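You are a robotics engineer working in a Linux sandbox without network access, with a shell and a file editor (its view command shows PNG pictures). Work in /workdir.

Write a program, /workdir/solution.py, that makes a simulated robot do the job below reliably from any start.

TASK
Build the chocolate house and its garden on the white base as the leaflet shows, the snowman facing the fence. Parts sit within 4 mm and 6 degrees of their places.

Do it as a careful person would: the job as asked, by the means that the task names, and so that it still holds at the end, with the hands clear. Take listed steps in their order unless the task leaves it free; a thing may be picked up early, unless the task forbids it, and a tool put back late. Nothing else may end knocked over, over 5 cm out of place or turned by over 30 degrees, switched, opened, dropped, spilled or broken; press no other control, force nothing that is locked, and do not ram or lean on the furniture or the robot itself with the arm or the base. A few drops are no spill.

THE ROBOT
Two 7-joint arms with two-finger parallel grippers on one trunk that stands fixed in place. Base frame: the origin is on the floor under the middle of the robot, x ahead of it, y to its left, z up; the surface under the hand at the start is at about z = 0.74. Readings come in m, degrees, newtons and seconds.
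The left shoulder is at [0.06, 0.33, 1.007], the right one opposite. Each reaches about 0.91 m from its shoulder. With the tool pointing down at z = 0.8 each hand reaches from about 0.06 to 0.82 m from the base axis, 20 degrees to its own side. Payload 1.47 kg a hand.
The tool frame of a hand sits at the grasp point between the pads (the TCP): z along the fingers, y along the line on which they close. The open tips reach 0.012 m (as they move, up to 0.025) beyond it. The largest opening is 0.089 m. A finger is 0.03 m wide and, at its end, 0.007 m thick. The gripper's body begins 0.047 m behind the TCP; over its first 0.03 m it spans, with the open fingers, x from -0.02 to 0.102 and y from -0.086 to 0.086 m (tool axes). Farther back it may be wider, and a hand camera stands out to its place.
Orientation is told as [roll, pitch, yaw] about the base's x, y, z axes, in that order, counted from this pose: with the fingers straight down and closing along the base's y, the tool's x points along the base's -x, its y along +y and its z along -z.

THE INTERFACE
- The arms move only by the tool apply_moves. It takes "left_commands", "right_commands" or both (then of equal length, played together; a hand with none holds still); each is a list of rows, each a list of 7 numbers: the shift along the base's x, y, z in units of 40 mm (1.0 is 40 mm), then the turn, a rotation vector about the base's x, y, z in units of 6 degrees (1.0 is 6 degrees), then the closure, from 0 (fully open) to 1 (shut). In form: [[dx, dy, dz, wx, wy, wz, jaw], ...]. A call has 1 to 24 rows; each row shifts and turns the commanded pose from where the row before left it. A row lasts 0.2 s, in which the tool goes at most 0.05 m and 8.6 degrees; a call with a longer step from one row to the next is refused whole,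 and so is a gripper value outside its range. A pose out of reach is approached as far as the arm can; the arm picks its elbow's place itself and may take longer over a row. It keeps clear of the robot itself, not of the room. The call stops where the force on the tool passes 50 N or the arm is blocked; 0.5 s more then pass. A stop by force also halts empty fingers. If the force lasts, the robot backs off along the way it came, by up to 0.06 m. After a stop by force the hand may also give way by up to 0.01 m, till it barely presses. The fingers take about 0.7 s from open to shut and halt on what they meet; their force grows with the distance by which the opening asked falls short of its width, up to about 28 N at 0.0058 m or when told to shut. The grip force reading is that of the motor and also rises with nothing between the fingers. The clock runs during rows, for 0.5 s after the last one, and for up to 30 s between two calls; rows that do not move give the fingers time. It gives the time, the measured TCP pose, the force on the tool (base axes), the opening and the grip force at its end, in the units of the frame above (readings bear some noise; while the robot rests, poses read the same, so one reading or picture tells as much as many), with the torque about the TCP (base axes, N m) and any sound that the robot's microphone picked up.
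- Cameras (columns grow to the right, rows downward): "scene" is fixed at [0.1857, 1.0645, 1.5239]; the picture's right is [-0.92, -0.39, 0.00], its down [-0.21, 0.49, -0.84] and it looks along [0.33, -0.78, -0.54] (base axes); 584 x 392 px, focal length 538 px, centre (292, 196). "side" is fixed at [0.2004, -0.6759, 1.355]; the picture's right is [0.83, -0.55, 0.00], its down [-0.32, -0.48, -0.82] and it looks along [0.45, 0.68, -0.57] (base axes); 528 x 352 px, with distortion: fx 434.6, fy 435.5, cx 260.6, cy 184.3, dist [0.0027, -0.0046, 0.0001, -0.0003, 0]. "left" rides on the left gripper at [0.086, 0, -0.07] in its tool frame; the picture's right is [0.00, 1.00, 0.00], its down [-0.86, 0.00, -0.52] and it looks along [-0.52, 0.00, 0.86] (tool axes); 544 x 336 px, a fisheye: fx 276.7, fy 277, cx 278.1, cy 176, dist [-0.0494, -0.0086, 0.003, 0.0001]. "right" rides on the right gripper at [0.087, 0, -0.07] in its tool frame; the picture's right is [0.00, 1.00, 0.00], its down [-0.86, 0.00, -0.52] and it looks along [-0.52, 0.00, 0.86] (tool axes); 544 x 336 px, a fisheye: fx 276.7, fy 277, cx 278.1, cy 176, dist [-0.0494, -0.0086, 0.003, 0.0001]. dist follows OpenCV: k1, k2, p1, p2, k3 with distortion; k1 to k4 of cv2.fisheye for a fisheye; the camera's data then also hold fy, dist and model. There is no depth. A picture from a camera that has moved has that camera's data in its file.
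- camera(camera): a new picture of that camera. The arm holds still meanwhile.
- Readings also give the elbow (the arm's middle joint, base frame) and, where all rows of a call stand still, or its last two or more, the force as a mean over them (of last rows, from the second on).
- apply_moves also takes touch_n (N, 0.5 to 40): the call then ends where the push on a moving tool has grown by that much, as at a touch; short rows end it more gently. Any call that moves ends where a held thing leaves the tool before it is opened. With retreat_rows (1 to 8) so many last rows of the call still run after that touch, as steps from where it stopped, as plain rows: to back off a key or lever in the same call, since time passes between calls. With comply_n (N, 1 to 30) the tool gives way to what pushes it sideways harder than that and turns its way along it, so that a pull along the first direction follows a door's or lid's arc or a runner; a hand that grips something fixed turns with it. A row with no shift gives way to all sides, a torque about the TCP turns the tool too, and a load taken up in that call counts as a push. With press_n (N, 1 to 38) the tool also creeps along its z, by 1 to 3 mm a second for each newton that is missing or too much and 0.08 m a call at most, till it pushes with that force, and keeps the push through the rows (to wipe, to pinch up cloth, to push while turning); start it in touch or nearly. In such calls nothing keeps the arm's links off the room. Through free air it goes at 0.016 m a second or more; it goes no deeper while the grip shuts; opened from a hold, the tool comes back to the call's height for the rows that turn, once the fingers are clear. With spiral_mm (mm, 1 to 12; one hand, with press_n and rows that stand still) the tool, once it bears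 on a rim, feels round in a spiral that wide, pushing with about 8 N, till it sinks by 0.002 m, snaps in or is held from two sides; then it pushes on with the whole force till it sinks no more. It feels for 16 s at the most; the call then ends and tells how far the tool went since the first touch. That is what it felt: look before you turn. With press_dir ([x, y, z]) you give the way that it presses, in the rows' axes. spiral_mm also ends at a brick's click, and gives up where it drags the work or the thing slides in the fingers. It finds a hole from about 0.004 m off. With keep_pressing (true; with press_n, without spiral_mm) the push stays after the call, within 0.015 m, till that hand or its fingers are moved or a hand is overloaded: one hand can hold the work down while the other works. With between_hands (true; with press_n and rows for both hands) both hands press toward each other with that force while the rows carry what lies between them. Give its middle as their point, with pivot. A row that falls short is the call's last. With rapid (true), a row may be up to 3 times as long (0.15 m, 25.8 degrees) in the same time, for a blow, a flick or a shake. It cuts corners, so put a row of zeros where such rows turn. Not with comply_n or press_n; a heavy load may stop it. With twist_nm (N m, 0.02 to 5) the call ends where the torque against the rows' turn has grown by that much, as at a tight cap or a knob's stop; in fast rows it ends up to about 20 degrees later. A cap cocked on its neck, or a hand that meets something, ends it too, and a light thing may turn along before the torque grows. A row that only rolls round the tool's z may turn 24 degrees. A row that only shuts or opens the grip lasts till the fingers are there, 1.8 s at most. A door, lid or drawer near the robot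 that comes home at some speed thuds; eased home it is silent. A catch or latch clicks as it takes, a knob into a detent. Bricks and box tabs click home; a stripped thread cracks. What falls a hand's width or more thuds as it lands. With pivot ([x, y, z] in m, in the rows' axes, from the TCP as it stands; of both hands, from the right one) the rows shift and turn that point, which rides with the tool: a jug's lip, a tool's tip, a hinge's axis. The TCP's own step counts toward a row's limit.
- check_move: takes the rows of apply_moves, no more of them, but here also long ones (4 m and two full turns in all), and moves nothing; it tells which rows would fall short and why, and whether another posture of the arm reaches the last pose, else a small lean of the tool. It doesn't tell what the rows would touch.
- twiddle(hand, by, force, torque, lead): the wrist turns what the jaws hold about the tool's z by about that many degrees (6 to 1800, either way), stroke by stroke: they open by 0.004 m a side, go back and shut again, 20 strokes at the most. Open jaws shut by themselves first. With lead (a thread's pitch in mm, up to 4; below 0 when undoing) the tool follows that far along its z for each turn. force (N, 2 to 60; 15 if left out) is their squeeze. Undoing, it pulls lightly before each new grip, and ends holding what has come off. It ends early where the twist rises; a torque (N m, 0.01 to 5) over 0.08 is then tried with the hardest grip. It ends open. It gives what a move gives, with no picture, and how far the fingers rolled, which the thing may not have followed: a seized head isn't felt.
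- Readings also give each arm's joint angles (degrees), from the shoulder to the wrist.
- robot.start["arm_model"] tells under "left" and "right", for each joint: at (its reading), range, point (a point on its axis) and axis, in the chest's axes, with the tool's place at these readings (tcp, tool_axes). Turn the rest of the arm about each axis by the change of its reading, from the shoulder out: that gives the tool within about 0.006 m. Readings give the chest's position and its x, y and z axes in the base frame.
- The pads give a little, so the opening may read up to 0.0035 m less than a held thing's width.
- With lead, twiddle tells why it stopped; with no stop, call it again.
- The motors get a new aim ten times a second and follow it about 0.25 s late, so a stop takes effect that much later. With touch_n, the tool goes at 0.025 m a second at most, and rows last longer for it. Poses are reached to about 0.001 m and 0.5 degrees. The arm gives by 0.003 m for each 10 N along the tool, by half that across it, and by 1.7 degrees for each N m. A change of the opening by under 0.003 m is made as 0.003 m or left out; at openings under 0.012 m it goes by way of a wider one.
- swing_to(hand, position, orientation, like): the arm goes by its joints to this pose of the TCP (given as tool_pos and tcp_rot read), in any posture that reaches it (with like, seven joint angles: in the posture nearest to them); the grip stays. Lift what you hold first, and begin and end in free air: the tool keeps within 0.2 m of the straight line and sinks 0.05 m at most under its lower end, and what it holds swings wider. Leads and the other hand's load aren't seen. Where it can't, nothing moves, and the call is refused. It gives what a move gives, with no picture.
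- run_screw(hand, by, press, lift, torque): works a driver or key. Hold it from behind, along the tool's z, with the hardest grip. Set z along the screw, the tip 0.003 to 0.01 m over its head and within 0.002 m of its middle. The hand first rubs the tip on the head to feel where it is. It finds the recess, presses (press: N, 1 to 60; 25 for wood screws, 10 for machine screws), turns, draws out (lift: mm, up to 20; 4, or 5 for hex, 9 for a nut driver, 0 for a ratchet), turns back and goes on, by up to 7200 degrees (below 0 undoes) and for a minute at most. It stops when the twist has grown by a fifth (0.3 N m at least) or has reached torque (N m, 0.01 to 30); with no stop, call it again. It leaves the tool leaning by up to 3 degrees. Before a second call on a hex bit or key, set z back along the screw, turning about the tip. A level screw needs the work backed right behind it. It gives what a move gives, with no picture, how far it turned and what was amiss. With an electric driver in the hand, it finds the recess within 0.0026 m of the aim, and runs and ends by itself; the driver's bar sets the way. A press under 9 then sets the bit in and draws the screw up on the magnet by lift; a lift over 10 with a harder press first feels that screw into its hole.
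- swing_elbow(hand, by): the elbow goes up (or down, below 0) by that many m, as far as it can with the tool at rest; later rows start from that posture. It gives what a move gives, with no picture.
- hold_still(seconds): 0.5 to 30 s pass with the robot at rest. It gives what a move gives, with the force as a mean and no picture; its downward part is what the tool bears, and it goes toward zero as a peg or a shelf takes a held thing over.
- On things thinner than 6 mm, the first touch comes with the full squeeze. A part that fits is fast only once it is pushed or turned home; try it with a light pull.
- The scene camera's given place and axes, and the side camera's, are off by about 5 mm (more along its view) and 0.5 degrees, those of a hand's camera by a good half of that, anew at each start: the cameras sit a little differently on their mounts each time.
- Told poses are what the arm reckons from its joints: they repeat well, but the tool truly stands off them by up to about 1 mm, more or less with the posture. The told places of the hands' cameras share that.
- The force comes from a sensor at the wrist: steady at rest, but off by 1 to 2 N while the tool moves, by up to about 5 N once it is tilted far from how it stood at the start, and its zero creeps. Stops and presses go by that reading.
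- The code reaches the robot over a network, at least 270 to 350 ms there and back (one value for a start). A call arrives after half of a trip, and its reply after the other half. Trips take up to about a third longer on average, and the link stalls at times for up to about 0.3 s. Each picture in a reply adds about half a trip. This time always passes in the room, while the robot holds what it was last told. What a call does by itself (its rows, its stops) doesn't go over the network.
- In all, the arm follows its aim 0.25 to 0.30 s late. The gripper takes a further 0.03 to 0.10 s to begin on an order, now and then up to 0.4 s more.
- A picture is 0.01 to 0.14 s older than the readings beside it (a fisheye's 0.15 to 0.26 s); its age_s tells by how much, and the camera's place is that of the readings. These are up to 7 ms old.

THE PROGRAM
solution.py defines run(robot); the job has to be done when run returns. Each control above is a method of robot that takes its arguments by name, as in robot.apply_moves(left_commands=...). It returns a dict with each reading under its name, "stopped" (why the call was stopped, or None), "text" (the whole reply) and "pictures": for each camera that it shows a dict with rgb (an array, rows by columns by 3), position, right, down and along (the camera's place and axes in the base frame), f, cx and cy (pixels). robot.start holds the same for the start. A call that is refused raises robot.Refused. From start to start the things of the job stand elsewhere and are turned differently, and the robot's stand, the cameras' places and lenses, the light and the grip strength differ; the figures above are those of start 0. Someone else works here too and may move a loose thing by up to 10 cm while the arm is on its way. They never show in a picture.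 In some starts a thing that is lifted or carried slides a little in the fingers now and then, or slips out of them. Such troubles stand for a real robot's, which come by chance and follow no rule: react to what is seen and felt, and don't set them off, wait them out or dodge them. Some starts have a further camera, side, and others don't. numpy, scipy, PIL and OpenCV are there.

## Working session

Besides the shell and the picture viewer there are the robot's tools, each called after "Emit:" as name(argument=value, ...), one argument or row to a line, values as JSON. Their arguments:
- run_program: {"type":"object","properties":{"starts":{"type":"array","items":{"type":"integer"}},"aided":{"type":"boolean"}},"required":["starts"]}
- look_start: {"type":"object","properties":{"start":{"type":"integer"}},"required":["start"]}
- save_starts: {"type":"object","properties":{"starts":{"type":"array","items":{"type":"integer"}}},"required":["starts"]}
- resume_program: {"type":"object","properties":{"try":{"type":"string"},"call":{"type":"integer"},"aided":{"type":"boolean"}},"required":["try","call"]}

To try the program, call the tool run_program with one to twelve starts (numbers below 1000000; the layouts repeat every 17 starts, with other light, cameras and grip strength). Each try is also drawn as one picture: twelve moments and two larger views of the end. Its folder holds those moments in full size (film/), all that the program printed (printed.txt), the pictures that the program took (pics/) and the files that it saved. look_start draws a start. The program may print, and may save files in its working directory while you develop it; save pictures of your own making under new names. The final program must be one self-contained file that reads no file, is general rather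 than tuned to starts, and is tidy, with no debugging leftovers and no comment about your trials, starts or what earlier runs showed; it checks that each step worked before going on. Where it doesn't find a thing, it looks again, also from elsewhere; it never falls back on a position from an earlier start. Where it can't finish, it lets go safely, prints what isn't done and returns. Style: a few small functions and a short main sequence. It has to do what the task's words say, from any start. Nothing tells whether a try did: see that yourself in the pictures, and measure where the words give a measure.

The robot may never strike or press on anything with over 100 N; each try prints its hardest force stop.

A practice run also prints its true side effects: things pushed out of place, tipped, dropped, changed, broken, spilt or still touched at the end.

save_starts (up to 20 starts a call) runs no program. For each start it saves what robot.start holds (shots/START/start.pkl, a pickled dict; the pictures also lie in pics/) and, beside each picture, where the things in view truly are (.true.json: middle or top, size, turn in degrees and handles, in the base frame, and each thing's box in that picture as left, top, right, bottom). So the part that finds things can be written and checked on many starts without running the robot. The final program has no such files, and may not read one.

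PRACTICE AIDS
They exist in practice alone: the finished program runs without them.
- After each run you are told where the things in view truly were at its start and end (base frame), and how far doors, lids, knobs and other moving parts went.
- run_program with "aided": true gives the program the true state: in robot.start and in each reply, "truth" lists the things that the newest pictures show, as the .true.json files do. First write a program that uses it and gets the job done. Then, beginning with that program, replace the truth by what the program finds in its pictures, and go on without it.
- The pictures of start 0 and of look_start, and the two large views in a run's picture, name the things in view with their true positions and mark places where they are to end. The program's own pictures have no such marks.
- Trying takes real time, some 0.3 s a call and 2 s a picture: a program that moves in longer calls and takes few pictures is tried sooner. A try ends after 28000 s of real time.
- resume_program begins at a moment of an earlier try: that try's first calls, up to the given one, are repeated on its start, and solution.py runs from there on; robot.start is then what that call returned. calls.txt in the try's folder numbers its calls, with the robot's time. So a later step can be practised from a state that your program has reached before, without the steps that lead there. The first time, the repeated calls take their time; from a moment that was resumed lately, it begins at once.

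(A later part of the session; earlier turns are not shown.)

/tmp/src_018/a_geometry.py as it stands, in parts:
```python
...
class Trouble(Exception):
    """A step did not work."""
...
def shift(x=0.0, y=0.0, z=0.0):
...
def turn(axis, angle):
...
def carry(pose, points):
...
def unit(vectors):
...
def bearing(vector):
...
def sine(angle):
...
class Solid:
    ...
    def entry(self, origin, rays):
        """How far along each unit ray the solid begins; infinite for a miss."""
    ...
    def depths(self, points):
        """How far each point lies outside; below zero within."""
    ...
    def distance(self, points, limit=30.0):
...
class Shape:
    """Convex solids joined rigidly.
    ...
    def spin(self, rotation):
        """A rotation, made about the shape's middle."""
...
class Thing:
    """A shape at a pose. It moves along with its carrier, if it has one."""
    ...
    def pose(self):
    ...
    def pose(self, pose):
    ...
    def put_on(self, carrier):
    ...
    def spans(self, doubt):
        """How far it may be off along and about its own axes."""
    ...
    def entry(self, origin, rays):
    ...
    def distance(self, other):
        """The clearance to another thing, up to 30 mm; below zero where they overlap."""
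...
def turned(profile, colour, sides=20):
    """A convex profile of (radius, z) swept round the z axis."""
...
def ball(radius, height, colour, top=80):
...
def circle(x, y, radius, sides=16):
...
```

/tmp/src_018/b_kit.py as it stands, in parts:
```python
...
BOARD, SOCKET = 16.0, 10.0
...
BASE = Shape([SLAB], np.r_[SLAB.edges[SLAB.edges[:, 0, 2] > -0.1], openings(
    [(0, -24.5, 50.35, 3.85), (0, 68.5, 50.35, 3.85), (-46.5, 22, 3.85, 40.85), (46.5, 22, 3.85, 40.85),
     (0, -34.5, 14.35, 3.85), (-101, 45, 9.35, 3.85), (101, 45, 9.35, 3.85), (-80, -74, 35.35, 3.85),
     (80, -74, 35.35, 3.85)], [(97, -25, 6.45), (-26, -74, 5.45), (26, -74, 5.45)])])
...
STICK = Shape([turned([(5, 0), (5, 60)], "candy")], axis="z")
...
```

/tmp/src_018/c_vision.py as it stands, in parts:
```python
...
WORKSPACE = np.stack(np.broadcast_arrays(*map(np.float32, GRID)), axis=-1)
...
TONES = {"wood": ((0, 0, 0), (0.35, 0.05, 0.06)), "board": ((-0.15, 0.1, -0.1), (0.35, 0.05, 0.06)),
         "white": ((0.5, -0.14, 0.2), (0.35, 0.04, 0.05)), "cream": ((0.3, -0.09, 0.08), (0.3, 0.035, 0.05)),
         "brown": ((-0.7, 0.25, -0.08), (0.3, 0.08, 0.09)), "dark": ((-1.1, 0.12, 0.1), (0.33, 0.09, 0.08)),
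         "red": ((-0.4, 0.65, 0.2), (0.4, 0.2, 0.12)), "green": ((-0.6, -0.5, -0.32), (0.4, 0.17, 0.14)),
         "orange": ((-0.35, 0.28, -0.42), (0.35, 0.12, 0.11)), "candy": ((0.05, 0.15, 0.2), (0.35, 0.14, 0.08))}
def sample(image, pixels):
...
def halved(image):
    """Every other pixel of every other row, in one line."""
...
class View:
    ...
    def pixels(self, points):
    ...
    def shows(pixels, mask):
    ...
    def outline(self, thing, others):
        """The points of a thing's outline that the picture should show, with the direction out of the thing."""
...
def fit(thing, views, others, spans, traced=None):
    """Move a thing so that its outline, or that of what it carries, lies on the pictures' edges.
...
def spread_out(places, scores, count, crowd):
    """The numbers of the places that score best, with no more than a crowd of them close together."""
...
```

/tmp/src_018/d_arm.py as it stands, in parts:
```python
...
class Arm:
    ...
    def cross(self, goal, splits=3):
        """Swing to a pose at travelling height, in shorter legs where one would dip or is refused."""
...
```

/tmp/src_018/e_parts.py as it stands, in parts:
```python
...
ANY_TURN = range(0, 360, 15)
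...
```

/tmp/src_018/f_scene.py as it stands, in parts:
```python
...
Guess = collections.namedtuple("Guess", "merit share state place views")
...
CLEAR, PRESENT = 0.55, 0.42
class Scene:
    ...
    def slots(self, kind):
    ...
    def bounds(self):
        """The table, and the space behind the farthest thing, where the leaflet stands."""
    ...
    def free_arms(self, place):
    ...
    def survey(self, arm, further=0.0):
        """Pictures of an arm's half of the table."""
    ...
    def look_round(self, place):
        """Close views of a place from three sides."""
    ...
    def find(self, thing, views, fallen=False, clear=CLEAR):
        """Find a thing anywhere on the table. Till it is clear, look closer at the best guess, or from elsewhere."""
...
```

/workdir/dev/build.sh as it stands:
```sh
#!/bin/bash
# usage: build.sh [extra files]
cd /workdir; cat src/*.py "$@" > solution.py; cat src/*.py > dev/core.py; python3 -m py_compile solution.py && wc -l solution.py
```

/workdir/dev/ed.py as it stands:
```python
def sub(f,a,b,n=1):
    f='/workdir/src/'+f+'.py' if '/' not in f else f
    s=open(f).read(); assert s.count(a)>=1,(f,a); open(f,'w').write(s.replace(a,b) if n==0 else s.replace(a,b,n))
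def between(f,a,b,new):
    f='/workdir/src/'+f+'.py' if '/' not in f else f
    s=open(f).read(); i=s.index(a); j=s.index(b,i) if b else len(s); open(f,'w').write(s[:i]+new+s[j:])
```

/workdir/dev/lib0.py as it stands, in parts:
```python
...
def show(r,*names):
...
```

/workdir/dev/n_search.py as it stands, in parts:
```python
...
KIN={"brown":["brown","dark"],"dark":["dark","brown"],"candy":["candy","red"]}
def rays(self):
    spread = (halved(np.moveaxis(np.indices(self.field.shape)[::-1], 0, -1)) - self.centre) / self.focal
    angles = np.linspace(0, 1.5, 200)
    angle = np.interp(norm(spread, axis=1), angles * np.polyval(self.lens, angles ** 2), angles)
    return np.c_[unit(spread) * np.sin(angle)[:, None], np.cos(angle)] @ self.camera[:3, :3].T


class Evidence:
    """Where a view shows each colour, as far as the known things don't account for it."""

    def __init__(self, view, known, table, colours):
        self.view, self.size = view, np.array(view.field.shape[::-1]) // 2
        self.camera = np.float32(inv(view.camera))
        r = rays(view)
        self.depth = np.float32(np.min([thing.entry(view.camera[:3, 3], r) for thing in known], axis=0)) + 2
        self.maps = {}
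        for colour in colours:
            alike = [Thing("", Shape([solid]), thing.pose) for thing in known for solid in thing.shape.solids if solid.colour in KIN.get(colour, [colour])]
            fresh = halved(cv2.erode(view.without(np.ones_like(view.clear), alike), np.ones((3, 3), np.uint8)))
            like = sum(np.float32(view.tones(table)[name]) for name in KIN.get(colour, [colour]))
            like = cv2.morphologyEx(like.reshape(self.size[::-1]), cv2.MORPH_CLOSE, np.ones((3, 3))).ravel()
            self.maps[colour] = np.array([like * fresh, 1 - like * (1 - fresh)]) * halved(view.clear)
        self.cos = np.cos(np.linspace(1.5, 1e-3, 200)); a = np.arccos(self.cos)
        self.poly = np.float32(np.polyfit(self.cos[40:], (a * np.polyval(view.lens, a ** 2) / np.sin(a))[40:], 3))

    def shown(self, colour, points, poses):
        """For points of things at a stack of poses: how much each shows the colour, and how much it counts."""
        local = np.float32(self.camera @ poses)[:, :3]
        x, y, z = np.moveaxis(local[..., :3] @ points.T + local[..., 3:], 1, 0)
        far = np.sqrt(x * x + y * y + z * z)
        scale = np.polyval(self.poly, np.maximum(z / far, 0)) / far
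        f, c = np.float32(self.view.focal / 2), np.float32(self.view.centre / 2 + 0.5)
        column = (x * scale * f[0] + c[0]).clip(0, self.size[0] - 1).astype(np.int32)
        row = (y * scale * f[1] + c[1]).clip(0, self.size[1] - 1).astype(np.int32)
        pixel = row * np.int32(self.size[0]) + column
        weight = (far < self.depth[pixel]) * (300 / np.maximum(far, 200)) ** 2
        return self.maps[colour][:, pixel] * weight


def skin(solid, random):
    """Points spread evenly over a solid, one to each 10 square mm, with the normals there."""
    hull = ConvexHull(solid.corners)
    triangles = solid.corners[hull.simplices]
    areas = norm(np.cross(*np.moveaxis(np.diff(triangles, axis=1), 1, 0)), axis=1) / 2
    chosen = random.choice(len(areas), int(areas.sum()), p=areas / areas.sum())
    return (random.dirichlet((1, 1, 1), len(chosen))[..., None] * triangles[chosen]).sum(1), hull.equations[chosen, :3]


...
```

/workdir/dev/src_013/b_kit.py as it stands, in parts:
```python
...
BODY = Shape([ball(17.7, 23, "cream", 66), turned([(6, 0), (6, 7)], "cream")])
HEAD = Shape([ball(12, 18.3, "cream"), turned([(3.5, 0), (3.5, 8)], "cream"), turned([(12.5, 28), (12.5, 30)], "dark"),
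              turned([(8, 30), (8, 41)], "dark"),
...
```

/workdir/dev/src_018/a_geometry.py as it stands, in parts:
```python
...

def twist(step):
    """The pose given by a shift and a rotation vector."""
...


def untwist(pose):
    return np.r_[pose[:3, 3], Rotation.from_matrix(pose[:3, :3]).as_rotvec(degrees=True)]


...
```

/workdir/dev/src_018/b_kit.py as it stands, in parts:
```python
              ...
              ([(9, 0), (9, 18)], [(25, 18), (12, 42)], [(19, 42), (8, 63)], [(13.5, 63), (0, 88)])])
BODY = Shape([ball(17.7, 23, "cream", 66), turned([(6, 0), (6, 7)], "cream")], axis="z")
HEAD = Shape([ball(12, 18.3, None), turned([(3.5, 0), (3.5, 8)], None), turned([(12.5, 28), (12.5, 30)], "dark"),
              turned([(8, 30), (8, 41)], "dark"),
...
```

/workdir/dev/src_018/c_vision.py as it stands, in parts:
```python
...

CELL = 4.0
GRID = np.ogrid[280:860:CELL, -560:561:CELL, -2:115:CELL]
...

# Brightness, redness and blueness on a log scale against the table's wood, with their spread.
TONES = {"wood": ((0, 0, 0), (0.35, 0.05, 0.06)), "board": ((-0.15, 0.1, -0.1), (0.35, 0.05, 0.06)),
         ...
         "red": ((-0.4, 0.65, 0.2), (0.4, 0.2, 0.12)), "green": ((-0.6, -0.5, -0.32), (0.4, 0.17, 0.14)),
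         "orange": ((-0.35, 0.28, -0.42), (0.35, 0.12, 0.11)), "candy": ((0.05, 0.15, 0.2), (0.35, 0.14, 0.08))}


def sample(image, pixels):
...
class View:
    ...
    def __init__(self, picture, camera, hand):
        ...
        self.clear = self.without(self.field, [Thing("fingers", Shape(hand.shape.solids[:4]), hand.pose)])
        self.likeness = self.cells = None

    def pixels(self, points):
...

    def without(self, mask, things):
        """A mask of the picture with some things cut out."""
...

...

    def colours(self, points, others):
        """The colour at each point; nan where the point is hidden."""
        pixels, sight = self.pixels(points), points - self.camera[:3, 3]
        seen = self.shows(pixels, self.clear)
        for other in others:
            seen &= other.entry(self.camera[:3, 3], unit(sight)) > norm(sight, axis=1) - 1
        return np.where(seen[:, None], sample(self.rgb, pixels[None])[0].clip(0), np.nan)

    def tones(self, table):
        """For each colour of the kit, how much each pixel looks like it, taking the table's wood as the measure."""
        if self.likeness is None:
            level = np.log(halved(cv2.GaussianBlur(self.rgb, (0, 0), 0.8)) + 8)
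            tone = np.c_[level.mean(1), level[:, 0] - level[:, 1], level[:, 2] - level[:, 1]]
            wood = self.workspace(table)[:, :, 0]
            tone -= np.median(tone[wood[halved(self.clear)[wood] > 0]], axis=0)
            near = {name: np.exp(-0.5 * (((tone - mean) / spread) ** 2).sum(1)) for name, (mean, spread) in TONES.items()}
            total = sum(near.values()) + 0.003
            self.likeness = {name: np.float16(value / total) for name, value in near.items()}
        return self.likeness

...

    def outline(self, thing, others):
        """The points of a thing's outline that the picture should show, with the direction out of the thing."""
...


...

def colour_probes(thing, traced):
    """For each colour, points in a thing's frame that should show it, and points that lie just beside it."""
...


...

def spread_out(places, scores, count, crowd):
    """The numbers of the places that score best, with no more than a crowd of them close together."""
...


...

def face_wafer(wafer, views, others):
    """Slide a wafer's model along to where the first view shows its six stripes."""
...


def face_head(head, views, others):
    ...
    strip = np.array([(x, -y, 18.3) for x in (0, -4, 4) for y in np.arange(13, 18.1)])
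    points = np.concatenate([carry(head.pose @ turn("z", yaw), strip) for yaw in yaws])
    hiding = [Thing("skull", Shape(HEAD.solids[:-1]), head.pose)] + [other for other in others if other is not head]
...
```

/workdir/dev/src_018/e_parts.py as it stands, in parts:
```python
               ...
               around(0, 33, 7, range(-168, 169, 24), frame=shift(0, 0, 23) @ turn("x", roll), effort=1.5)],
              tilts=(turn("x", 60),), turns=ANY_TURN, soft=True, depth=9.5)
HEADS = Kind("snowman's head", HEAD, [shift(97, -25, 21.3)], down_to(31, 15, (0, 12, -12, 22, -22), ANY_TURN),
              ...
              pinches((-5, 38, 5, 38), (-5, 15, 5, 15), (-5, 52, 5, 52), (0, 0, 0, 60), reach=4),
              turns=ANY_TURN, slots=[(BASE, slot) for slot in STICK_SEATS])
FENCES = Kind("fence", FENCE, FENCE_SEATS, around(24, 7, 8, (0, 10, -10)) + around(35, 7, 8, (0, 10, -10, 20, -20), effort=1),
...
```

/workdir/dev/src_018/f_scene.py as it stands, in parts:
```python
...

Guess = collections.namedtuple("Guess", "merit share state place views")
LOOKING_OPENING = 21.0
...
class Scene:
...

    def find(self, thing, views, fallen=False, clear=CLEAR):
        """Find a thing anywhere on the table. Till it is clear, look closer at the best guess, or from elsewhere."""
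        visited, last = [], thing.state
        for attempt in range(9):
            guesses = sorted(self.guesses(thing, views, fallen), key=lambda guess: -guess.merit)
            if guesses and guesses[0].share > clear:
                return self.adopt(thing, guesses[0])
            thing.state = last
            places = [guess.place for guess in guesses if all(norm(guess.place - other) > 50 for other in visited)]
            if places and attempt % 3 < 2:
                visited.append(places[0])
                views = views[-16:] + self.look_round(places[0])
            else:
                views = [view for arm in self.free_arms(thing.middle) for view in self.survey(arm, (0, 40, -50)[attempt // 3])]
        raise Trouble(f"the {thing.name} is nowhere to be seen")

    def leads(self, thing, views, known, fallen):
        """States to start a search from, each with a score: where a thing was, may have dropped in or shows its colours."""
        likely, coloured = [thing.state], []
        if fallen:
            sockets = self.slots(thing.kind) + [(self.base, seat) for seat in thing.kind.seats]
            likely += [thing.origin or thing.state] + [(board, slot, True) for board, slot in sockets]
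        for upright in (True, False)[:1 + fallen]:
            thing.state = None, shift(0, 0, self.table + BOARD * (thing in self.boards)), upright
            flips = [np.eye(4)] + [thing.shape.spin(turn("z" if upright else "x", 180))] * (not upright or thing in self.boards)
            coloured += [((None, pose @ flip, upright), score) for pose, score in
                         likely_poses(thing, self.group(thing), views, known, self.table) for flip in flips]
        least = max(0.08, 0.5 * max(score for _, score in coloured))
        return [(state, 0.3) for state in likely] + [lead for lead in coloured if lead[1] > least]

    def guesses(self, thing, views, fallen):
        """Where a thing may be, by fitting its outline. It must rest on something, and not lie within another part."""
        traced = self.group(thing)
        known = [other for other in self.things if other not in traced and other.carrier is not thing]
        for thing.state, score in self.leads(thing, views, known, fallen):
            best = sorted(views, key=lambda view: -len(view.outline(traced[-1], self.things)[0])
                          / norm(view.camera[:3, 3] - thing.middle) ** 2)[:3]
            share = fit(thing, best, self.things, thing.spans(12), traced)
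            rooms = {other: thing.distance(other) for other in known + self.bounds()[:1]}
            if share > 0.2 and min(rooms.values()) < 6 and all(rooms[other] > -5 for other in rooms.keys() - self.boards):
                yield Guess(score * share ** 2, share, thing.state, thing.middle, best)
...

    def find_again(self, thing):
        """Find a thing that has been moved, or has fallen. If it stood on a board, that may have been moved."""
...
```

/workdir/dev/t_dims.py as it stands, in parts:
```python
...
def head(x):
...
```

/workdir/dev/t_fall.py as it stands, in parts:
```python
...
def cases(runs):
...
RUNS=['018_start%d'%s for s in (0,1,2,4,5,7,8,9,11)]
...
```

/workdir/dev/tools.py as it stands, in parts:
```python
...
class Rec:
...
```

```bash
cd /workdir; python3 - <<'EOF'
import sys; sys.path.insert(0,'dev')
from ed import *
f='c_vision'
between(f,'CELL = 4.0','# Brightness, redness','''WORKSPACE = np.float32(np.moveaxis(np.mgrid[280:860:6, -560:561:6, 3:112:6], 0, -1))

''')
sub(f,'''"candy": ((0.05, 0.15, 0.2), (0.35, 0.14, 0.08))}
''','''"candy": ((0.05, 0.15, 0.2), (0.35, 0.14, 0.08))}
AKIN = {"brown": "dark", "dark": "brown", "candy": "red"}
''')
sub(f,'        self.likeness = self.cells = None\n','')
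sub(f,'''    def without(self, mask''','''    def rays(self):
        """The direction in which each pixel of the halved picture looks."""
        spread = (halved(np.indices(self.field.T.shape).T) - self.centre) / self.focal
        angles = np.linspace(0, 1.5, 200)
        angle = np.interp(norm(spread, axis=1), angles * np.polyval(self.lens, angles ** 2), angles)
        return np.c_[unit(spread) * np.sin(angle)[:, None], np.cos(angle)] @ self.camera[:3, :3].T

    def without(self, mask''')
between(f,'    def tones(self, table)','    def outline(self','''    def tones(self, table):
        """For each colour of the kit, how much each pixel of the halved picture looks like it, next to the table's wood."""
        level = np.log(cv2.GaussianBlur(self.rgb, (0, 0), 0.8) + 8)
        tone = np.dstack([level.mean(2), level[..., 0] - level[..., 1], level[..., 2] - level[..., 1]])
        wood = self.pixels(WORKSPACE[:, :, 0] + (0, 0, table))
        tone = halved(tone - np.median(sample(tone, wood)[self.shows(wood, self.clear)], axis=0))
        near = {name: np.exp(-0.5 * (((tone - mean) / spread) ** 2).sum(1)) for name, (mean, spread) in TONES.items()}
        total = sum(near.values()) + 0.003
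        return {name: np.float32(value / total) for name, value in near.items()}

''')
between(f,'def colour_probes','def spread_out','''class Evidence:
    """Where a view shows some colours, as far as the known things don't account for them."""

    def __init__(self, view, colours, known, table):
        self.view, self.rows, self.columns = view, *(side // 2 for side in view.field.shape)
        rays, tones, maps = view.rays(), view.tones(table), []
        self.depth = np.float32(np.min([thing.entry(view.camera[:3, 3], rays) for thing in known], axis=0)) + 2
        for colour in colours:
            akin = AKIN.get(colour, colour)
            alike = [Thing(thing.name, Shape([solid]), thing.pose) for thing in known for solid in thing.shape.solids
                     if solid.colour in (colour, akin)]
            fresh = halved(cv2.erode(view.without(np.ones_like(view.clear), alike), np.ones((3, 3))))
            like = (tones[colour] + 0.7 * tones[akin] * (akin != colour)).reshape(self.rows, -1)
            like = cv2.morphologyEx(like, cv2.MORPH_CLOSE, np.ones((3, 3))).ravel()
            maps.append(np.float32([like * fresh, 1 - like * (1 - fresh)]) * halved(view.clear))
        self.maps, angles = np.concatenate(maps, axis=1), np.linspace(0.01, 1.2, 50)
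        self.scale = np.float32(np.polyfit(np.cos(angles), angles * np.polyval(view.lens, angles ** 2) / np.sin(angles), 3))

    def shown(self, points, colours, poses):
        """For points that ride with each of a stack of poses: how much they show their colours, and how much they count."""
        local = np.float32(inv(self.view.camera) @ poses)[:, :3]
        x, y, z = np.moveaxis(local[..., :3] @ points.T + local[..., 3:], 1, 0)
        far = np.sqrt(x * x + y * y + z * z)
        scale = np.polyval(self.scale, (z / far).clip(0)) / far
        (fx, fy), (cx, cy) = np.float32([self.view.focal, self.view.centre + 1]) / 2
        pixel = (np.int32((y * scale * fy + cy).clip(0, self.rows - 1)) * self.columns
                 + np.int32((x * scale * fx + cx).clip(0, self.columns - 1)))
        return self.maps[:, pixel + len(self.depth) * colours] * ((far < self.depth[pixel]) * (300 / far.clip(200)) ** 2)


class Search:
    """A search for a thing, or for what it carries, by its colours."""

    def __init__(self, thing, traced, views, known, table):
        self.shape, self.table, self.random = thing.shape, table, np.random.default_rng(0)
        self.colours = sorted({solid.colour for part in traced for solid in part.shape.solids} - {None})
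        self.evidence = [Evidence(view, self.colours, known, table) for view in views]
        skin, fringe = zip(*(self.probes(part, inv(thing.pose) @ part.pose, part is not thing) for part in traced))
        self.skin, self.fringe = self.evenly(np.concatenate(skin), 300), self.evenly(np.concatenate(fringe), 150)
        self.middle = self.skin[0].mean(0)

    def probes(self, part, pose, socketed):
        """Points on a part's skin and just beyond its edges, each with two normals and the number of its colour."""
        solids, skin, fringe = part.shape.solids, [], []
        cloud = self.random.uniform(part.shape.corners.min(0), part.shape.corners.max(0), (12000, 3))
        for solid in filter(lambda solid: solid.colour, solids):
            points = cloud[abs(solid.depths(cloud) + 1) < 0.7]
            normals = solid.planes[(points @ solid.planes[:, :3].T + solid.planes[:, 3]).argmax(1), :3]
            beyond = solid.edges[:, 0] + 5 * unit(solid.edges[:, 4])
            for group, at, first, second in ((skin, points, normals, normals), (fringe, beyond, *solid.edges[:, 2:4].swapaxes(0, 1))):
                free = np.min([other.depths(at + first + second) for other in solids], axis=0) > 0
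                rows = np.c_[carry(pose, at), first @ pose[:3, :3].T, second @ pose[:3, :3].T]
                group.extend((*row, self.colours.index(solid.colour)) for row in rows[free & (at[:, 2] > SOCKET * socketed - 99 * (not socketed))])
        return skin, fringe

    def evenly(self, probes, count):
        """Some of the probes, in such an order that the first few are evenly spread too."""
        probes = np.float32(self.random.permutation(probes)[:4000])
        marks, chosen, apart = probes[:, :3] + 3 * probes[:, 3:6], [0], np.inf
        while len(chosen) < count:
            apart = np.minimum(apart, norm(marks - marks[chosen[-1]], axis=1))
            chosen.append(apart.argmax())
        return *np.split(probes[chosen, :9], 3, axis=1), np.int32(probes[chosen, 9])

    def scores(self, poses, thinning=1):
        """For a stack of poses, how much of the colours the thing's image covers without spilling, and its size."""
        (points, normals, _, colours), (beyond, first, second, tints) = (
            [column[:len(column) // thinning] for column in probes] for probes in (self.skin, self.fringe))
        total = size = 0
        for evidence in self.evidence:
            toward = np.float32(unit((inv(poses) @ evidence.view.camera[:, 3])[:, :3] - self.middle))
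            hit, count = (evidence.shown(points, colours, poses) * (4 * toward @ normals.T).clip(0)).mean(2)
            rim = (toward @ first.T) * (toward @ second.T) < 0.08
            spilt, seen = (evidence.shown(beyond, tints, poses) * rim).mean(2)
            total, size = total + hit - 0.8 * (count - hit + count * spilt / (seen + 0.01)), size + count
        return total, size

    def seeds(self, tilts, levels, count):
        """Poses that have a point of the skin where its colour shows, each with one of these tilts and levels."""
        cells, random = WORKSPACE.reshape(-1, 3) + np.float32((0, 0, self.table)), self.random
        points, _, _, colours = (column[random.integers(len(self.skin[0]), size=count)] if column is self.skin[0] else column for column in self.skin)
        chosen = random.integers(len(self.skin[0]), size=count)
        points, colours, anchors = self.skin[0][chosen], self.skin[3][chosen], np.zeros((count, 3))
        for colour in set(colours):
            hit, weight = sum(evidence.shown(cells, colour, np.eye(4)[None])[:, 0] for evidence in self.evidence)
            chance = np.float64(hit / (weight + 0.5)) ** 4 + 1e-12
            anchors[colours == colour] = random.choice(cells, sum(colours == colour), p=chance / chance.sum())
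        poses = posed(0 * anchors, np.outer(random.uniform(0, 360, count), (0, 0, 1))) @ random.choice(tilts, count)
        poses[:, :3, 3] = anchors - (poses[:, :3, :3] @ points[..., None])[..., 0]
        poses[:, 2, 3] = self.table + random.choice(levels, count) - (poses[:, 2, :3] @ self.shape.corners.T).min(1)
        return poses

    def middles(self, poses):
        return poses[..., :3, :] @ np.r_[self.middle, 1]

    def climb(self, poses, free):
        """Improve the best of some poses by ever finer trials, along and about the base's free axes."""
        def tried(steps, thinning):
            trials = posed(self.middles(poses)[:, None] + steps[..., :3], steps[..., 3:]) @ (
                posed(-self.middles(poses), 0 * steps[:, 0, 3:]) @ poses)[:, None]
            return trials, self.scores(trials.reshape(-1, 4, 4), thinning)[0].reshape(len(poses), -1)

        scores = np.concatenate([self.scores(some, 4)[0] for some in np.array_split(poses, len(poses) // 600 + 1)])
        reach = np.repeat((0.7, 90 / norm(self.skin[0] - self.middle, axis=1).max()), 3) * free
        for spread, count in ((9, 64), (7, 52), (5, 40), (4, 28), (3, 20), (2, 14), (2, 10), (1.2, 8), (1, 6)):
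            poses, thinning = poses[spread_out(self.middles(poses), scores, count, count // 3)], 1 + (spread > 3)
            steps = spread * reach * self.random.normal(size=(len(poses), 50, 6)) * (np.arange(50) > 0)[:, None]
            best = np.take_along_axis(steps, np.argsort(-tried(steps, thinning)[1])[:, :8, None], 1)
            trials, scores = tried(best.cumsum(1) / np.arange(1, 9)[:, None], thinning)
            poses, scores = trials[np.arange(len(poses)), scores.argmax(1)], scores.max(1)
        return poses[scores > 0.4 * scores.max()]


''')
sub(f,"        points, _, _, colours = (column[random.integers(len(self.skin[0]), size=count)] if column is self.skin[0] else column for column in self.skin)\n","")
sub(f,"rows[free & (at[:, 2] > SOCKET * socketed - 99 * (not socketed))]","rows[free & (at[:, 2] > lowest)]")
sub(f,"def probes(self, part, pose, socketed)","def probes(self, part, pose, lowest)")
sub(f,"part is not thing) for part in traced))","-np.inf if part is thing else SOCKET)\n                             for part in traced))")
sub(f,'''def face_wafer(''','''def face_stick(stick, views, others):
    """Either end of a stick may be its foot."""
    if stick.pose[2, 2] < -0.3:
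        stick.pose = stick.pose @ STICK.spin(turn("x", 180))
    return True


def face_body(body, views, others):
    """Roll a fallen body's model, so that its hole lies on the dark spot and its peg on what is coloured like the ball."""
    if body.upright:
        return True
    centre = carry(body.pose, BALL)
    turns = np.array([turn("z", yaw) @ turn("x", tilt) for tilt in (0, *range(48, 181, 3)) for yaw in range(0, 360, 4)])
    rings = np.array([[(x, y, z) for x, y in circle(0, 0, radius, 8)] for radius, z in ((2, 16.8), (7, 16.8), (4, -21), (9, -22))])
    points = centre + np.einsum("nij,rpj->nrpi", turns[:, :3, :3], rings)
    score = 0.1 * turns[:, :3, 2] @ body.pose[:3, 2]
    for view in views:
        toward = unit(view.camera[:3, 3] - centre)
        level = np.log(view.colours(points.reshape(-1, 3), [other for other in others if other is not body]) + 8)
        level = level.reshape(*points.shape)
        bright = level.mean(3)
        facing = turns[:, :3, 2] @ toward
        score += np.nan_to_num((bright[:, 1].min(1) - bright[:, 0].mean(1)).clip(-0.1, 0.5) - 0.1) * (3 * facing - 0.9).clip(0, 1)
        hue = level - bright[..., None]
        if np.isfinite(bright[facing > 0.5, 1]).any():
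            alike = np.exp(-(norm(hue - np.nanmedian(hue[facing > 0.5, 1], axis=(0, 1)), axis=3) / 0.06) ** 2)
            score += 0.8 * np.nan_to_num(alike[:, 2].mean(1) - alike[:, 3].mean(1)) * (abs(facing) < 0.6)
    body.pose = shift(*centre) @ turns[score.argmax()] @ shift(*-BALL)
    return True


def face_wafer(''')
sub('b_kit','BODY = Shape([ball(17.7, 23,','BALL = np.array([0.0, 0.0, 23.0])\nBODY = Shape([ball(17.7, BALL[2],')
sub('b_kit','ball(12, 18.3, None), turned([(3.5, 0), (3.5, 8)], None)','ball(12, 18.3, "cream"), turned([(3.5, 0), (3.5, 8)], "cream")')
sub('e_parts','turns=ANY_TURN, soft=True, depth=9.5','turns=ANY_TURN, face=face_body, soft=True, depth=9.5')
sub('e_parts','turns=ANY_TURN, slots=[(BASE','turns=ANY_TURN, face=face_stick, slots=[(BASE')
between('a_geometry','def twist(step)','def untwist','''def posed(shifts, turns):
    """The poses given by arrays of shifts and of rotation vectors."""
    poses = np.tile(np.eye(4), (*np.shape(shifts)[:-1], 1, 1))
    poses[..., :3, 3] = shifts
    poses[..., :3, :3] = Rotation.from_rotvec(np.reshape(turns, (-1, 3)), True).as_matrix().reshape(*np.shape(turns), 3)
    return poses


def twist(step):
    return posed(step[:3], step[3:6])


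''')
f='f_scene'
sub(f,'"merit share state place views"','"merit share purity state place views"')
between(f,'    def find(self','    def find_again','''    def find(self, thing, views, fallen=False, clear=CLEAR):
        """Find a thing anywhere on the table. Till it is clear, look closer at the best guess, or from elsewhere."""
        visited, last = [thing.middle] * fallen, thing.state
        for attempt in range(9):
            guesses = sorted(self.guesses(thing, views, fallen), key=lambda guess: -guess.merit)
            afar = [guess for guess in guesses if all(norm((guess.place - place)[:2]) > 45 for place in visited)]
            best = guesses[0] if guesses else None
            if best and min(best.share, best.purity + 0.2) > clear - 0.015 * attempt and not (fallen and afar and best is afar[0]):
                return self.adopt(thing, best)
            thing.state = last
            if afar and (attempt % 3 < 2 or afar[0].share > clear):
                visited.append(afar[0].place)
                views = views[-16:] + self.look_round(afar[0].place)
            else:
                views = [view for arm in self.free_arms(thing.middle) for view in self.survey(arm, (0, 40, -50)[attempt // 3])]
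        raise Trouble(f"the {thing.name} is nowhere to be seen")

    def leads(self, thing, search, fallen):
        """States from which to fit a thing: where it was, where it may have dropped in, and where its colours show."""
        states, flip = [thing.state], thing.shape.spin(turn("x" if fallen else "z", 180))
        if fallen:
            sockets = self.slots(thing.kind) + [(self.base, seat) for seat in thing.kind.seats]
            states += [thing.origin or thing.state] + [(board, slot, True) for board, slot in sockets]
            askew = posed(np.zeros((60, 3)), Rotation.random(60, 0).as_rotvec(True))
            tilts = np.r_[askew, np.tile(np.array([np.eye(4), *thing.kind.tilts]), (30, 1, 1))]
            poses = search.climb(search.seeds(tilts, (0, 0, BOARD - SOCKET, BOARD, BOARD), 16000), 1)
        else:
            poses = search.climb(search.seeds([np.eye(4)], [0], 4000), np.array([1, 1, 0, 0, 0, 1]))
        flips = [np.eye(4), flip][:1 + (fallen or thing in self.boards)]
        return states + [(None, pose @ flip, not fallen) for pose in poses for flip in flips]

    def guesses(self, thing, views, fallen):
        """Where a thing may be, by its colours and its outline. It must rest on something, and not lie in another part."""
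        traced = self.group(thing)
        known = [other for other in self.things if other not in traced and other.carrier is not thing] + self.bounds()[:1]
        search = Search(thing, traced, views, known, self.table)
        for thing.state in self.leads(thing, search, fallen):
            if search.scores(thing.pose[None])[0] < -0.5:
                continue
            best = sorted(views, key=lambda view: -len(view.outline(traced[-1], self.things)[0])
                          / norm(view.camera[:3, 3] - thing.middle) ** 2)[:3]
            share = fit(thing, best, self.things, thing.spans(6 if fallen else 12), traced)
            (score,), (size,) = search.scores(thing.pose[None])
            rooms = {other: thing.distance(other) for other in known}
            if (share > 0.2 and score > 0 and min(rooms.values()) < 6
                    and all(rooms[other] > -5 for other in rooms.keys() - self.boards)):
                yield Guess(score * share, share, score / (size + 0.2), thing.state, thing.middle, best)

    def adopt(self, thing, guess):
        thing.state = guess.state
        for _ in range(2 if isinstance(thing, Part) and thing.kind.face else 0):
            thing.kind.face(thing, guess.views, self.things)
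            self.settle(thing)
        self.settle(thing)
        self.back = max(self.back, carry(thing.pose, thing.shape.points)[:, 0].max())

    def settle(self, thing):
        """Level the model of a fallen thing where it is nearly level, and then let it down onto what bears it."""
        if thing.upright:
            return
        if thing.shape.axis:
            _, first, second = np.roll(thing.pose[2, :3], -"xyz".index(thing.shape.axis))
            thing.pose = thing.pose @ thing.shape.spin(turn(thing.shape.axis, bearing((second, -first))))
        up = thing.pose[2, :3]
        level = unit(up * (abs(up) > sine(3.5)))
        thing.pose = thing.pose @ thing.shape.spin(twist(np.r_[0, 0, 0, np.degrees(np.cross(level, up))]))
        thing.upright = level[2] > 0.9999
        rises = self.table + np.array([0, BOARD - SOCKET, BOARD]) - carry(thing.pose, thing.shape.corners)[:, 2].min()
        if abs(level).max() > 0.9999 and abs(rises).min() < 2.5:
            thing.pose = shift(0, 0, min(rises, key=abs)) @ thing.pose

''')
EOF
cat > dev/t_fall2.py <<'EOF'
from t_fall import *
ims=[]; only=sys.argv[1:]
for name,R,sc,part,idx,t in cases(RUNS):
    if only and name not in only: continue
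    vs=[R.view(i) for i in idx]; t0=time.time(); c=np.array(t['centre'])*1e3 if t else None
    part.put_on(None); G=sorted(sc.guesses(part,vs,True),key=lambda g:-g.merit)
    tl=lambda p:np.degrees(np.arccos(p[2,2].clip(-1,1)))
    s=''
    for g in G[:4]:
        part.state=g.state; s+=' | m%.2f s%.2f p%.2f d%.0f t%.0f'%(g.merit,g.share,g.purity,norm(part.middle-c) if t else -1,tl(part.pose))
    if G:
        sc.adopt(part,G[0]); s=' => %s t%.0f %s'%((part.middle-c).round(1) if t else '',tl(part.pose),'UP' if part.upright else '')+s
        v=G[0].views[0]; ims.append(draw(v,[part],sc.things,1.5,(200,170),label=name))
    print(name,t and t['tilt'],'%.0fs'%(time.time()-t0),s,flush=True)
mont(ims,6)
EOF
dev/build.sh; dev/py dev/t_fall2.py
```

```text
1616 solution.py
0wall 90 4s  => [-1.2 -0.2  0.2] t90  | m1.75 s0.99 p0.61 d1 t89 | m1.74 s0.99 p0.60 d1 t89 | m1.63 s0.99 p0.55 d1 t91 | m1.62 s0.99 p0.55 d1 t91Traceback (most recent call last):
  File "/workdir/dev/t_fall2.py", line 12, in <module>
    sc.adopt(part,G[0]); s=' => %s t%.0f %s'%((part.middle-c).round(1) if t else '',tl(part.pose),'UP' if part.upright else '')+s
    ~~~~~~~~^^^^^^^^^^^
  File "/workdir/dev/core.py", line 1198, in adopt
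    thing.kind.face(thing, guess.views, self.things)
    ~~~~~~~~~~~~~~~^^^^^^^^^^^^^^^^^^^^^^^^^^^^^^^^^
  File "/workdir/dev/core.py", line 662, in face_body
    level = np.log(view.colours(points.reshape(-1, 3), [other for other in others if other is not body]) + 8)
                   ~~~~~~~~~~~~^^^^^^^^^^^^^^^^^^^^^^^^^^^^^^^^^^^^^^^^^^^^^^^^^^^^^^^^^^^^^^^^^^^^^^^^^
  File "/workdir/dev/core.py", line 381, in colours
    return np.where(seen[:, None], sample(self.rgb, pixels[None])[0].clip(0), np.nan)
                                   ~~~~~~^^^^^^^^^^^^^^^^^^^^^^^^
  File "/workdir/dev/core.py", line 322, in sample
    return cv2.remap(image, pixels[..., 0], pixels[..., 1], cv2.INTER_CUBIC, borderMode=cv2.BORDER_REPLICATE)
           ~~~~~~~~~^^^^^^^^^^^^^^^^^^^^^^^^^^^^^^^^^^^^^^^^^^^^^^^^^^^^^^^^^^^^^^^^^^^^^^^^^^^^^^^^^^^^^^^^^
cv2.error: OpenCV(4.12.0) /io/opencv/modules/imgproc/src/imgwarp.cpp:1713: error: (-215:Assertion failed) dst.cols < SHRT_MAX && dst.rows < SHRT_MAX && src.cols < SHRT_MAX && src.rows < SHRT_MAX in function 'remap'
```

```bash
cd /workdir; python3 - <<'EOF'
import sys; sys.path.insert(0,'dev')
from ed import *
f='c_vision'
between(f,'    def colours(self','    def tones','''    def colours(self, points, others):
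        """The colour at each of an array of points; nan where the point is hidden."""
        pixels, sight = self.pixels(points.reshape(-1, 3)), points.reshape(-1, 3) - self.camera[:3, 3]
        seen, rays, far = self.shows(pixels, self.clear), unit(sight), norm(sight, axis=1)
        for other in others:
            seen &= other.entry(self.camera[:3, 3], rays) > far - 1
        colours = sample(self.rgb, pixels.reshape(len(points), -1, 2)).clip(0).reshape(-1, 3)
        return np.where(seen[:, None], colours, np.nan).reshape(points.shape)

''')
sub(f,'''view.colours(points.reshape(-1, 3), [other for other in others if other is not body]) + 8)
        level = level.reshape(*points.shape)
''','''view.colours(points, [other for other in others if other is not body]) + 8)
''')
sub(f,'points = np.concatenate([carry(head.pose @ turn("z", yaw), strip) for yaw in yaws])','points = np.array([carry(head.pose @ turn("z", yaw), strip) for yaw in yaws])')
EOF
dev/build.sh; dev/py dev/t_fall2.py
```

```text
1616 solution.py
0wall 90 3s  => [-1.2 -0.2  0.2] t90  | m1.75 s0.99 p0.61 d1 t89 | m1.74 s0.99 p0.60 d1 t89 | m1.63 s0.99 p0.55 d1 t91 | m1.62 s0.99 p0.55 d1 t91
0body 115 4s  => [ 1.2  0.4 -0.6] t114  | m0.70 s0.70 p0.19 d7 t61 | m0.68 s0.69 p0.19 d5 t42 | m0.55 s0.67 p0.16 d2 t124 | m0.45 s0.66 p0.13 d5 t140
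0ence 90 3s  => [-0.6 -0.5  0.2] t90  | m3.30 s0.90 p0.46 d1 t92 | m3.25 s0.89 p0.46 d1 t91 | m1.43 s0.46 p0.41 d2 t84 | m1.38 s0.48 p0.37 d3 t87
1able 76 3s  => [ 27.6   5.3 -14.6] t146  | m0.08 s0.75 p0.18 d32 t146 | m0.06 s0.57 p0.16 d13 t160 | m0.05 s0.60 p0.13 d50 t9 | m0.00 s0.50 p0.02 d83 t175
1wall 0 2s  => [ 0.3 -0.2  0.3] t0 UP | m1.59 s0.86 p0.44 d0 t179 | m1.58 s0.85 p0.44 d0 t179 | m1.48 s0.86 p0.43 d0 t1 | m1.48 s0.85 p0.43 d0 t1
1tick 0 2s  => [-0.   0.3 -5.4] t0 UP | m2.21 s0.79 p0.74 d5 t180 | m2.11 s0.75 p0.75 d6 t180 | m1.99 s0.76 p0.74 d6 t0 | m1.95 s0.74 p0.73 d6 t1
2tree 0 3s  => [ 0.2  0.5 -0.6] t0 UP | m1.80 s0.85 p0.63 d1 t0 | m1.80 s0.85 p0.63 d1 t0 | m1.78 s0.84 p0.63 d1 t0 | m0.12 s0.28 p0.13 d5 t173
2body 0 3s  => [ 1.5 -0.4 -0. ] t0 UP | m0.69 s0.58 p0.21 d3 t56 | m0.61 s0.60 p0.19 d3 t41
4able 80 4s  => [ 0.7 -0.6 -0.5] t80  | m0.65 s0.67 p0.25 d1 t80 | m0.23 s0.41 p0.17 d37 t84 | m0.18 s0.30 p0.15 d33 t45 | m0.14 s0.40 p0.14 d51 t83
4ence 0 3s  => [-0.1  1.2 -0.1] t0 UP | m1.63 s0.92 p0.57 d1 t0 | m1.60 s0.90 p0.59 d1 t1 | m1.54 s0.90 p0.59 d1 t3 | m1.37 s0.80 p0.56 d6 t173
5wall 0 2s  => [0.8 0.2 0.5] t0 UP | m1.32 s0.90 p0.38 d1 t1 | m1.32 s0.90 p0.38 d1 t1 | m1.24 s0.90 p0.34 d1 t180 | m1.23 s0.90 p0.34 d1 t179
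5body 55 3s  => [-1.  -0.6  0.2] t51  | m1.84 s0.89 p0.39 d1 t51 | m1.79 s0.90 p0.38 d1 t50 | m1.25 s0.76 p0.31 d7 t134 | m1.23 s0.76 p0.31 d6 t131
5ence 9 3s  => [ 1.1 -0.3 -0.3] t8  | m0.57 s0.82 p0.18 d1 t8 | m0.54 s0.83 p0.16 d1 t9 | m0.50 s0.66 p0.18 d4 t172 | m0.42 s0.67 p0.15 d4 t172
7able 0 2s  => [-0.7 -0.7  0. ] t0 UP | m0.73 s0.71 p0.24 d1 t1 | m0.66 s0.70 p0.23 d1 t2
7door 90 2s  => [ 0.4  0.5 -0.4] t90  | m3.82 s0.89 p0.86 d1 t89 | m3.74 s0.87 p0.86 d1 t89 | m2.19 s0.61 p0.74 d3 t92 | m2.01 s0.75 p0.56 d8 t96
7body 55 4s  => [-1.8 -0.6  1. ] t48  | m0.95 s0.85 p0.35 d5 t77 | m0.92 s0.85 p0.35 d4 t49 | m0.74 s0.82 p0.29 d8 t132 | m0.71 s0.79 p0.28 d7 t99
7head None 2s  =>  t86  | m0.83 s0.85 p0.41 d-1 t86 | m0.79 s0.83 p0.41 d-1 t86
8able 0 4s  => [-0.2  0.5 -0.2] t0 UP | m1.17 s0.80 p0.42 d1 t1 | m1.17 s0.80 p0.42 d1 t1 | m1.10 s0.78 p0.40 d1 t0 | m1.10 s0.78 p0.40 d1 t0
8wall 8 2s  => [ 0.3  1.2 -0.5] t8  | m1.77 s0.87 p0.49 d1 t8 | m1.50 s0.79 p0.43 d1 t172 | m1.36 s0.79 p0.40 d1 t8 | m1.32 s0.80 p0.37 d1 t172
9able 6 3s  => [-0.   0.9  1.1] t6  | m0.67 s0.92 p0.19 d1 t6 | m0.12 s0.39 p0.09 d6 t0 | m0.12 s0.39 p0.09 d6 t0
9door 90 2s  => [-0.7 -0.2  0.1] t90  | m4.16 s0.97 p0.64 d1 t90 | m4.08 s0.95 p0.64 d1 t90 | m2.42 s0.79 p0.47 d7 t91 | m2.41 s0.76 p0.49 d7 t92
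9tree 90 2s  => [0.7 1.4 0.6] t90  | m2.94 s0.83 p0.69 d2 t90 | m2.94 s0.83 p0.68 d2 t90 | m0.72 s0.43 p0.32 d5 t91 | m0.70 s0.40 p0.34 d4 t92
11tree 90 3s  => [-0.7 -0.5  0.3] t90  | m3.66 s0.89 p0.71 d1 t91 | m3.55 s0.87 p0.70 d1 t91 | m0.74 s0.38 p0.36 d4 t86 | m0.58 s0.38 p0.31 d39 t51
11body 119 2s 
11tick 93 2s  => [-1.1 -3.3  2. ] t66  | m1.53 s0.63 p0.63 d4 t114 | m1.46 s0.58 p0.61 d4 t111 | m1.43 s0.63 p0.61 d2 t79 | m1.32 s0.57 p0.59 d3 t75
```

View /workdir/v/m1.png

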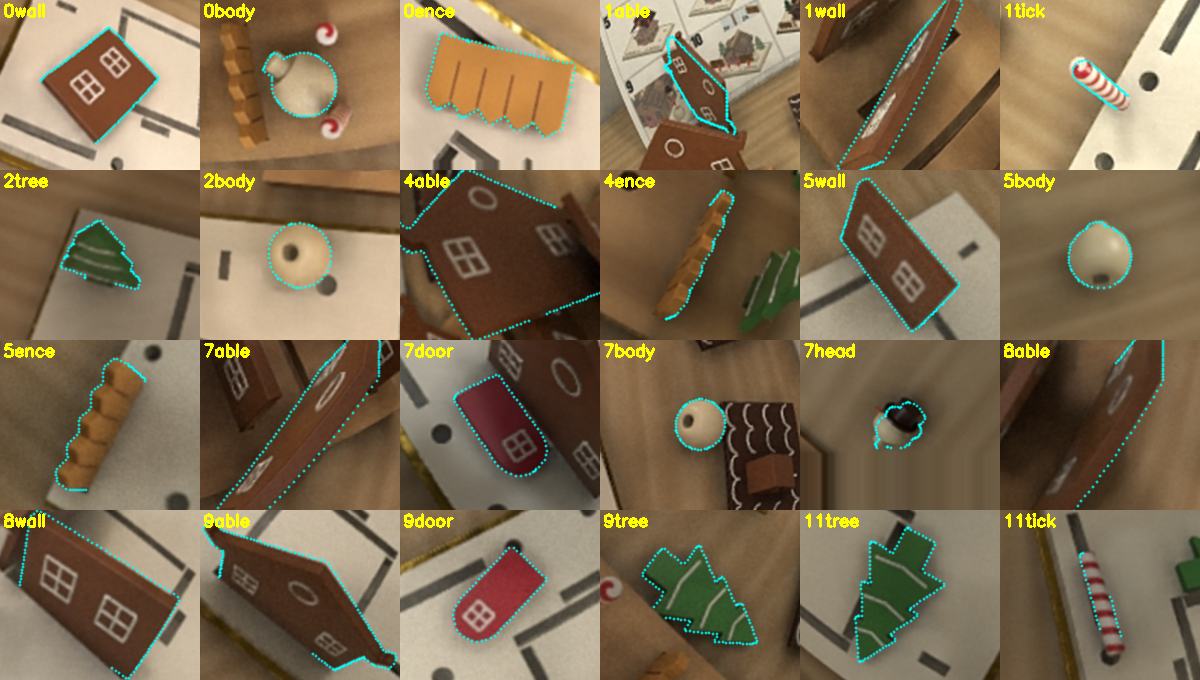

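```bash
cd /workdir; cat > dev/n_show.py <<'EOF'
from t_fall import *
ims=[]
for name,R,sc,part,idx,t in cases(RUNS):
    if name not in sys.argv[1:]: continue
    vs=[R.view(i) for i in idx]
    known=[o for o in sc.things if o is not part]+sc.bounds()[:1]
    part.put_on(None); S=Search(part,[part],vs,known,sc.table)
    L=[s for s in sc.leads(part,S,True) if s[0] is None and not s[2]][-12:]; P=np.array([s[1] for s in L]); sco=S.scores(P)[0]; p=P[sco.argmax()]
    c=np.array(t['centre'])*1e3 if t else carry(p,part.shape.middle); print(name,sco,carry(p,part.shape.middle)-c,np.degrees(np.arccos(p[2,2])))
    for v,e in zip(vs,S.evidence):
        u=v.pixels(c); crop=lambda im:cv2.resize(cv2.getRectSubPix(im,(134,107),(float(u[0]),float(u[1])))[::-1,::-1],(200,160))
        im=v.rgb[:,:,::-1].astype(np.uint8).copy()
        for q in v.pixels(v.outline(part.at(p),[])[0]): im[int(q[1]+.5),int(q[0]+.5)]=(255,255,0)
        m=e.maps[:,:168*272].reshape(2,168,272); m=cv2.resize(np.uint8(np.dstack([(1-m[1])*120,m[0]*255,m[0]*255]).clip(0,255)),None,fx=2,fy=2)
        ims+=[crop(im),crop(m)]
mont(ims,6)
EOF
dev/py dev/n_show.py 1tick 11tick 0body 2body 5ence
```

```text
0body [1.11 0.22 1.08 0.44] [-0.58  2.43 -4.58] 43.37613610750728
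1tick [3.05 2.87 3.02 2.94] [0.34 0.87 2.32] 0.9006956499868236
2body [1.45 0.47 1.4  0.49 1.01 0.31] [-0.67  0.3   0.81] 53.814551491710645
5ence [1.09 0.52 1.01 0.71 0.5  0.11 0.44 0.17] [ 3.22  0.64 -0.68] 18.649564440013144
11tick [3.34 3.11 3.27 3.13 2.02 2.1 ] [-3.94 -1.99  9.57] 104.44846981344352
```

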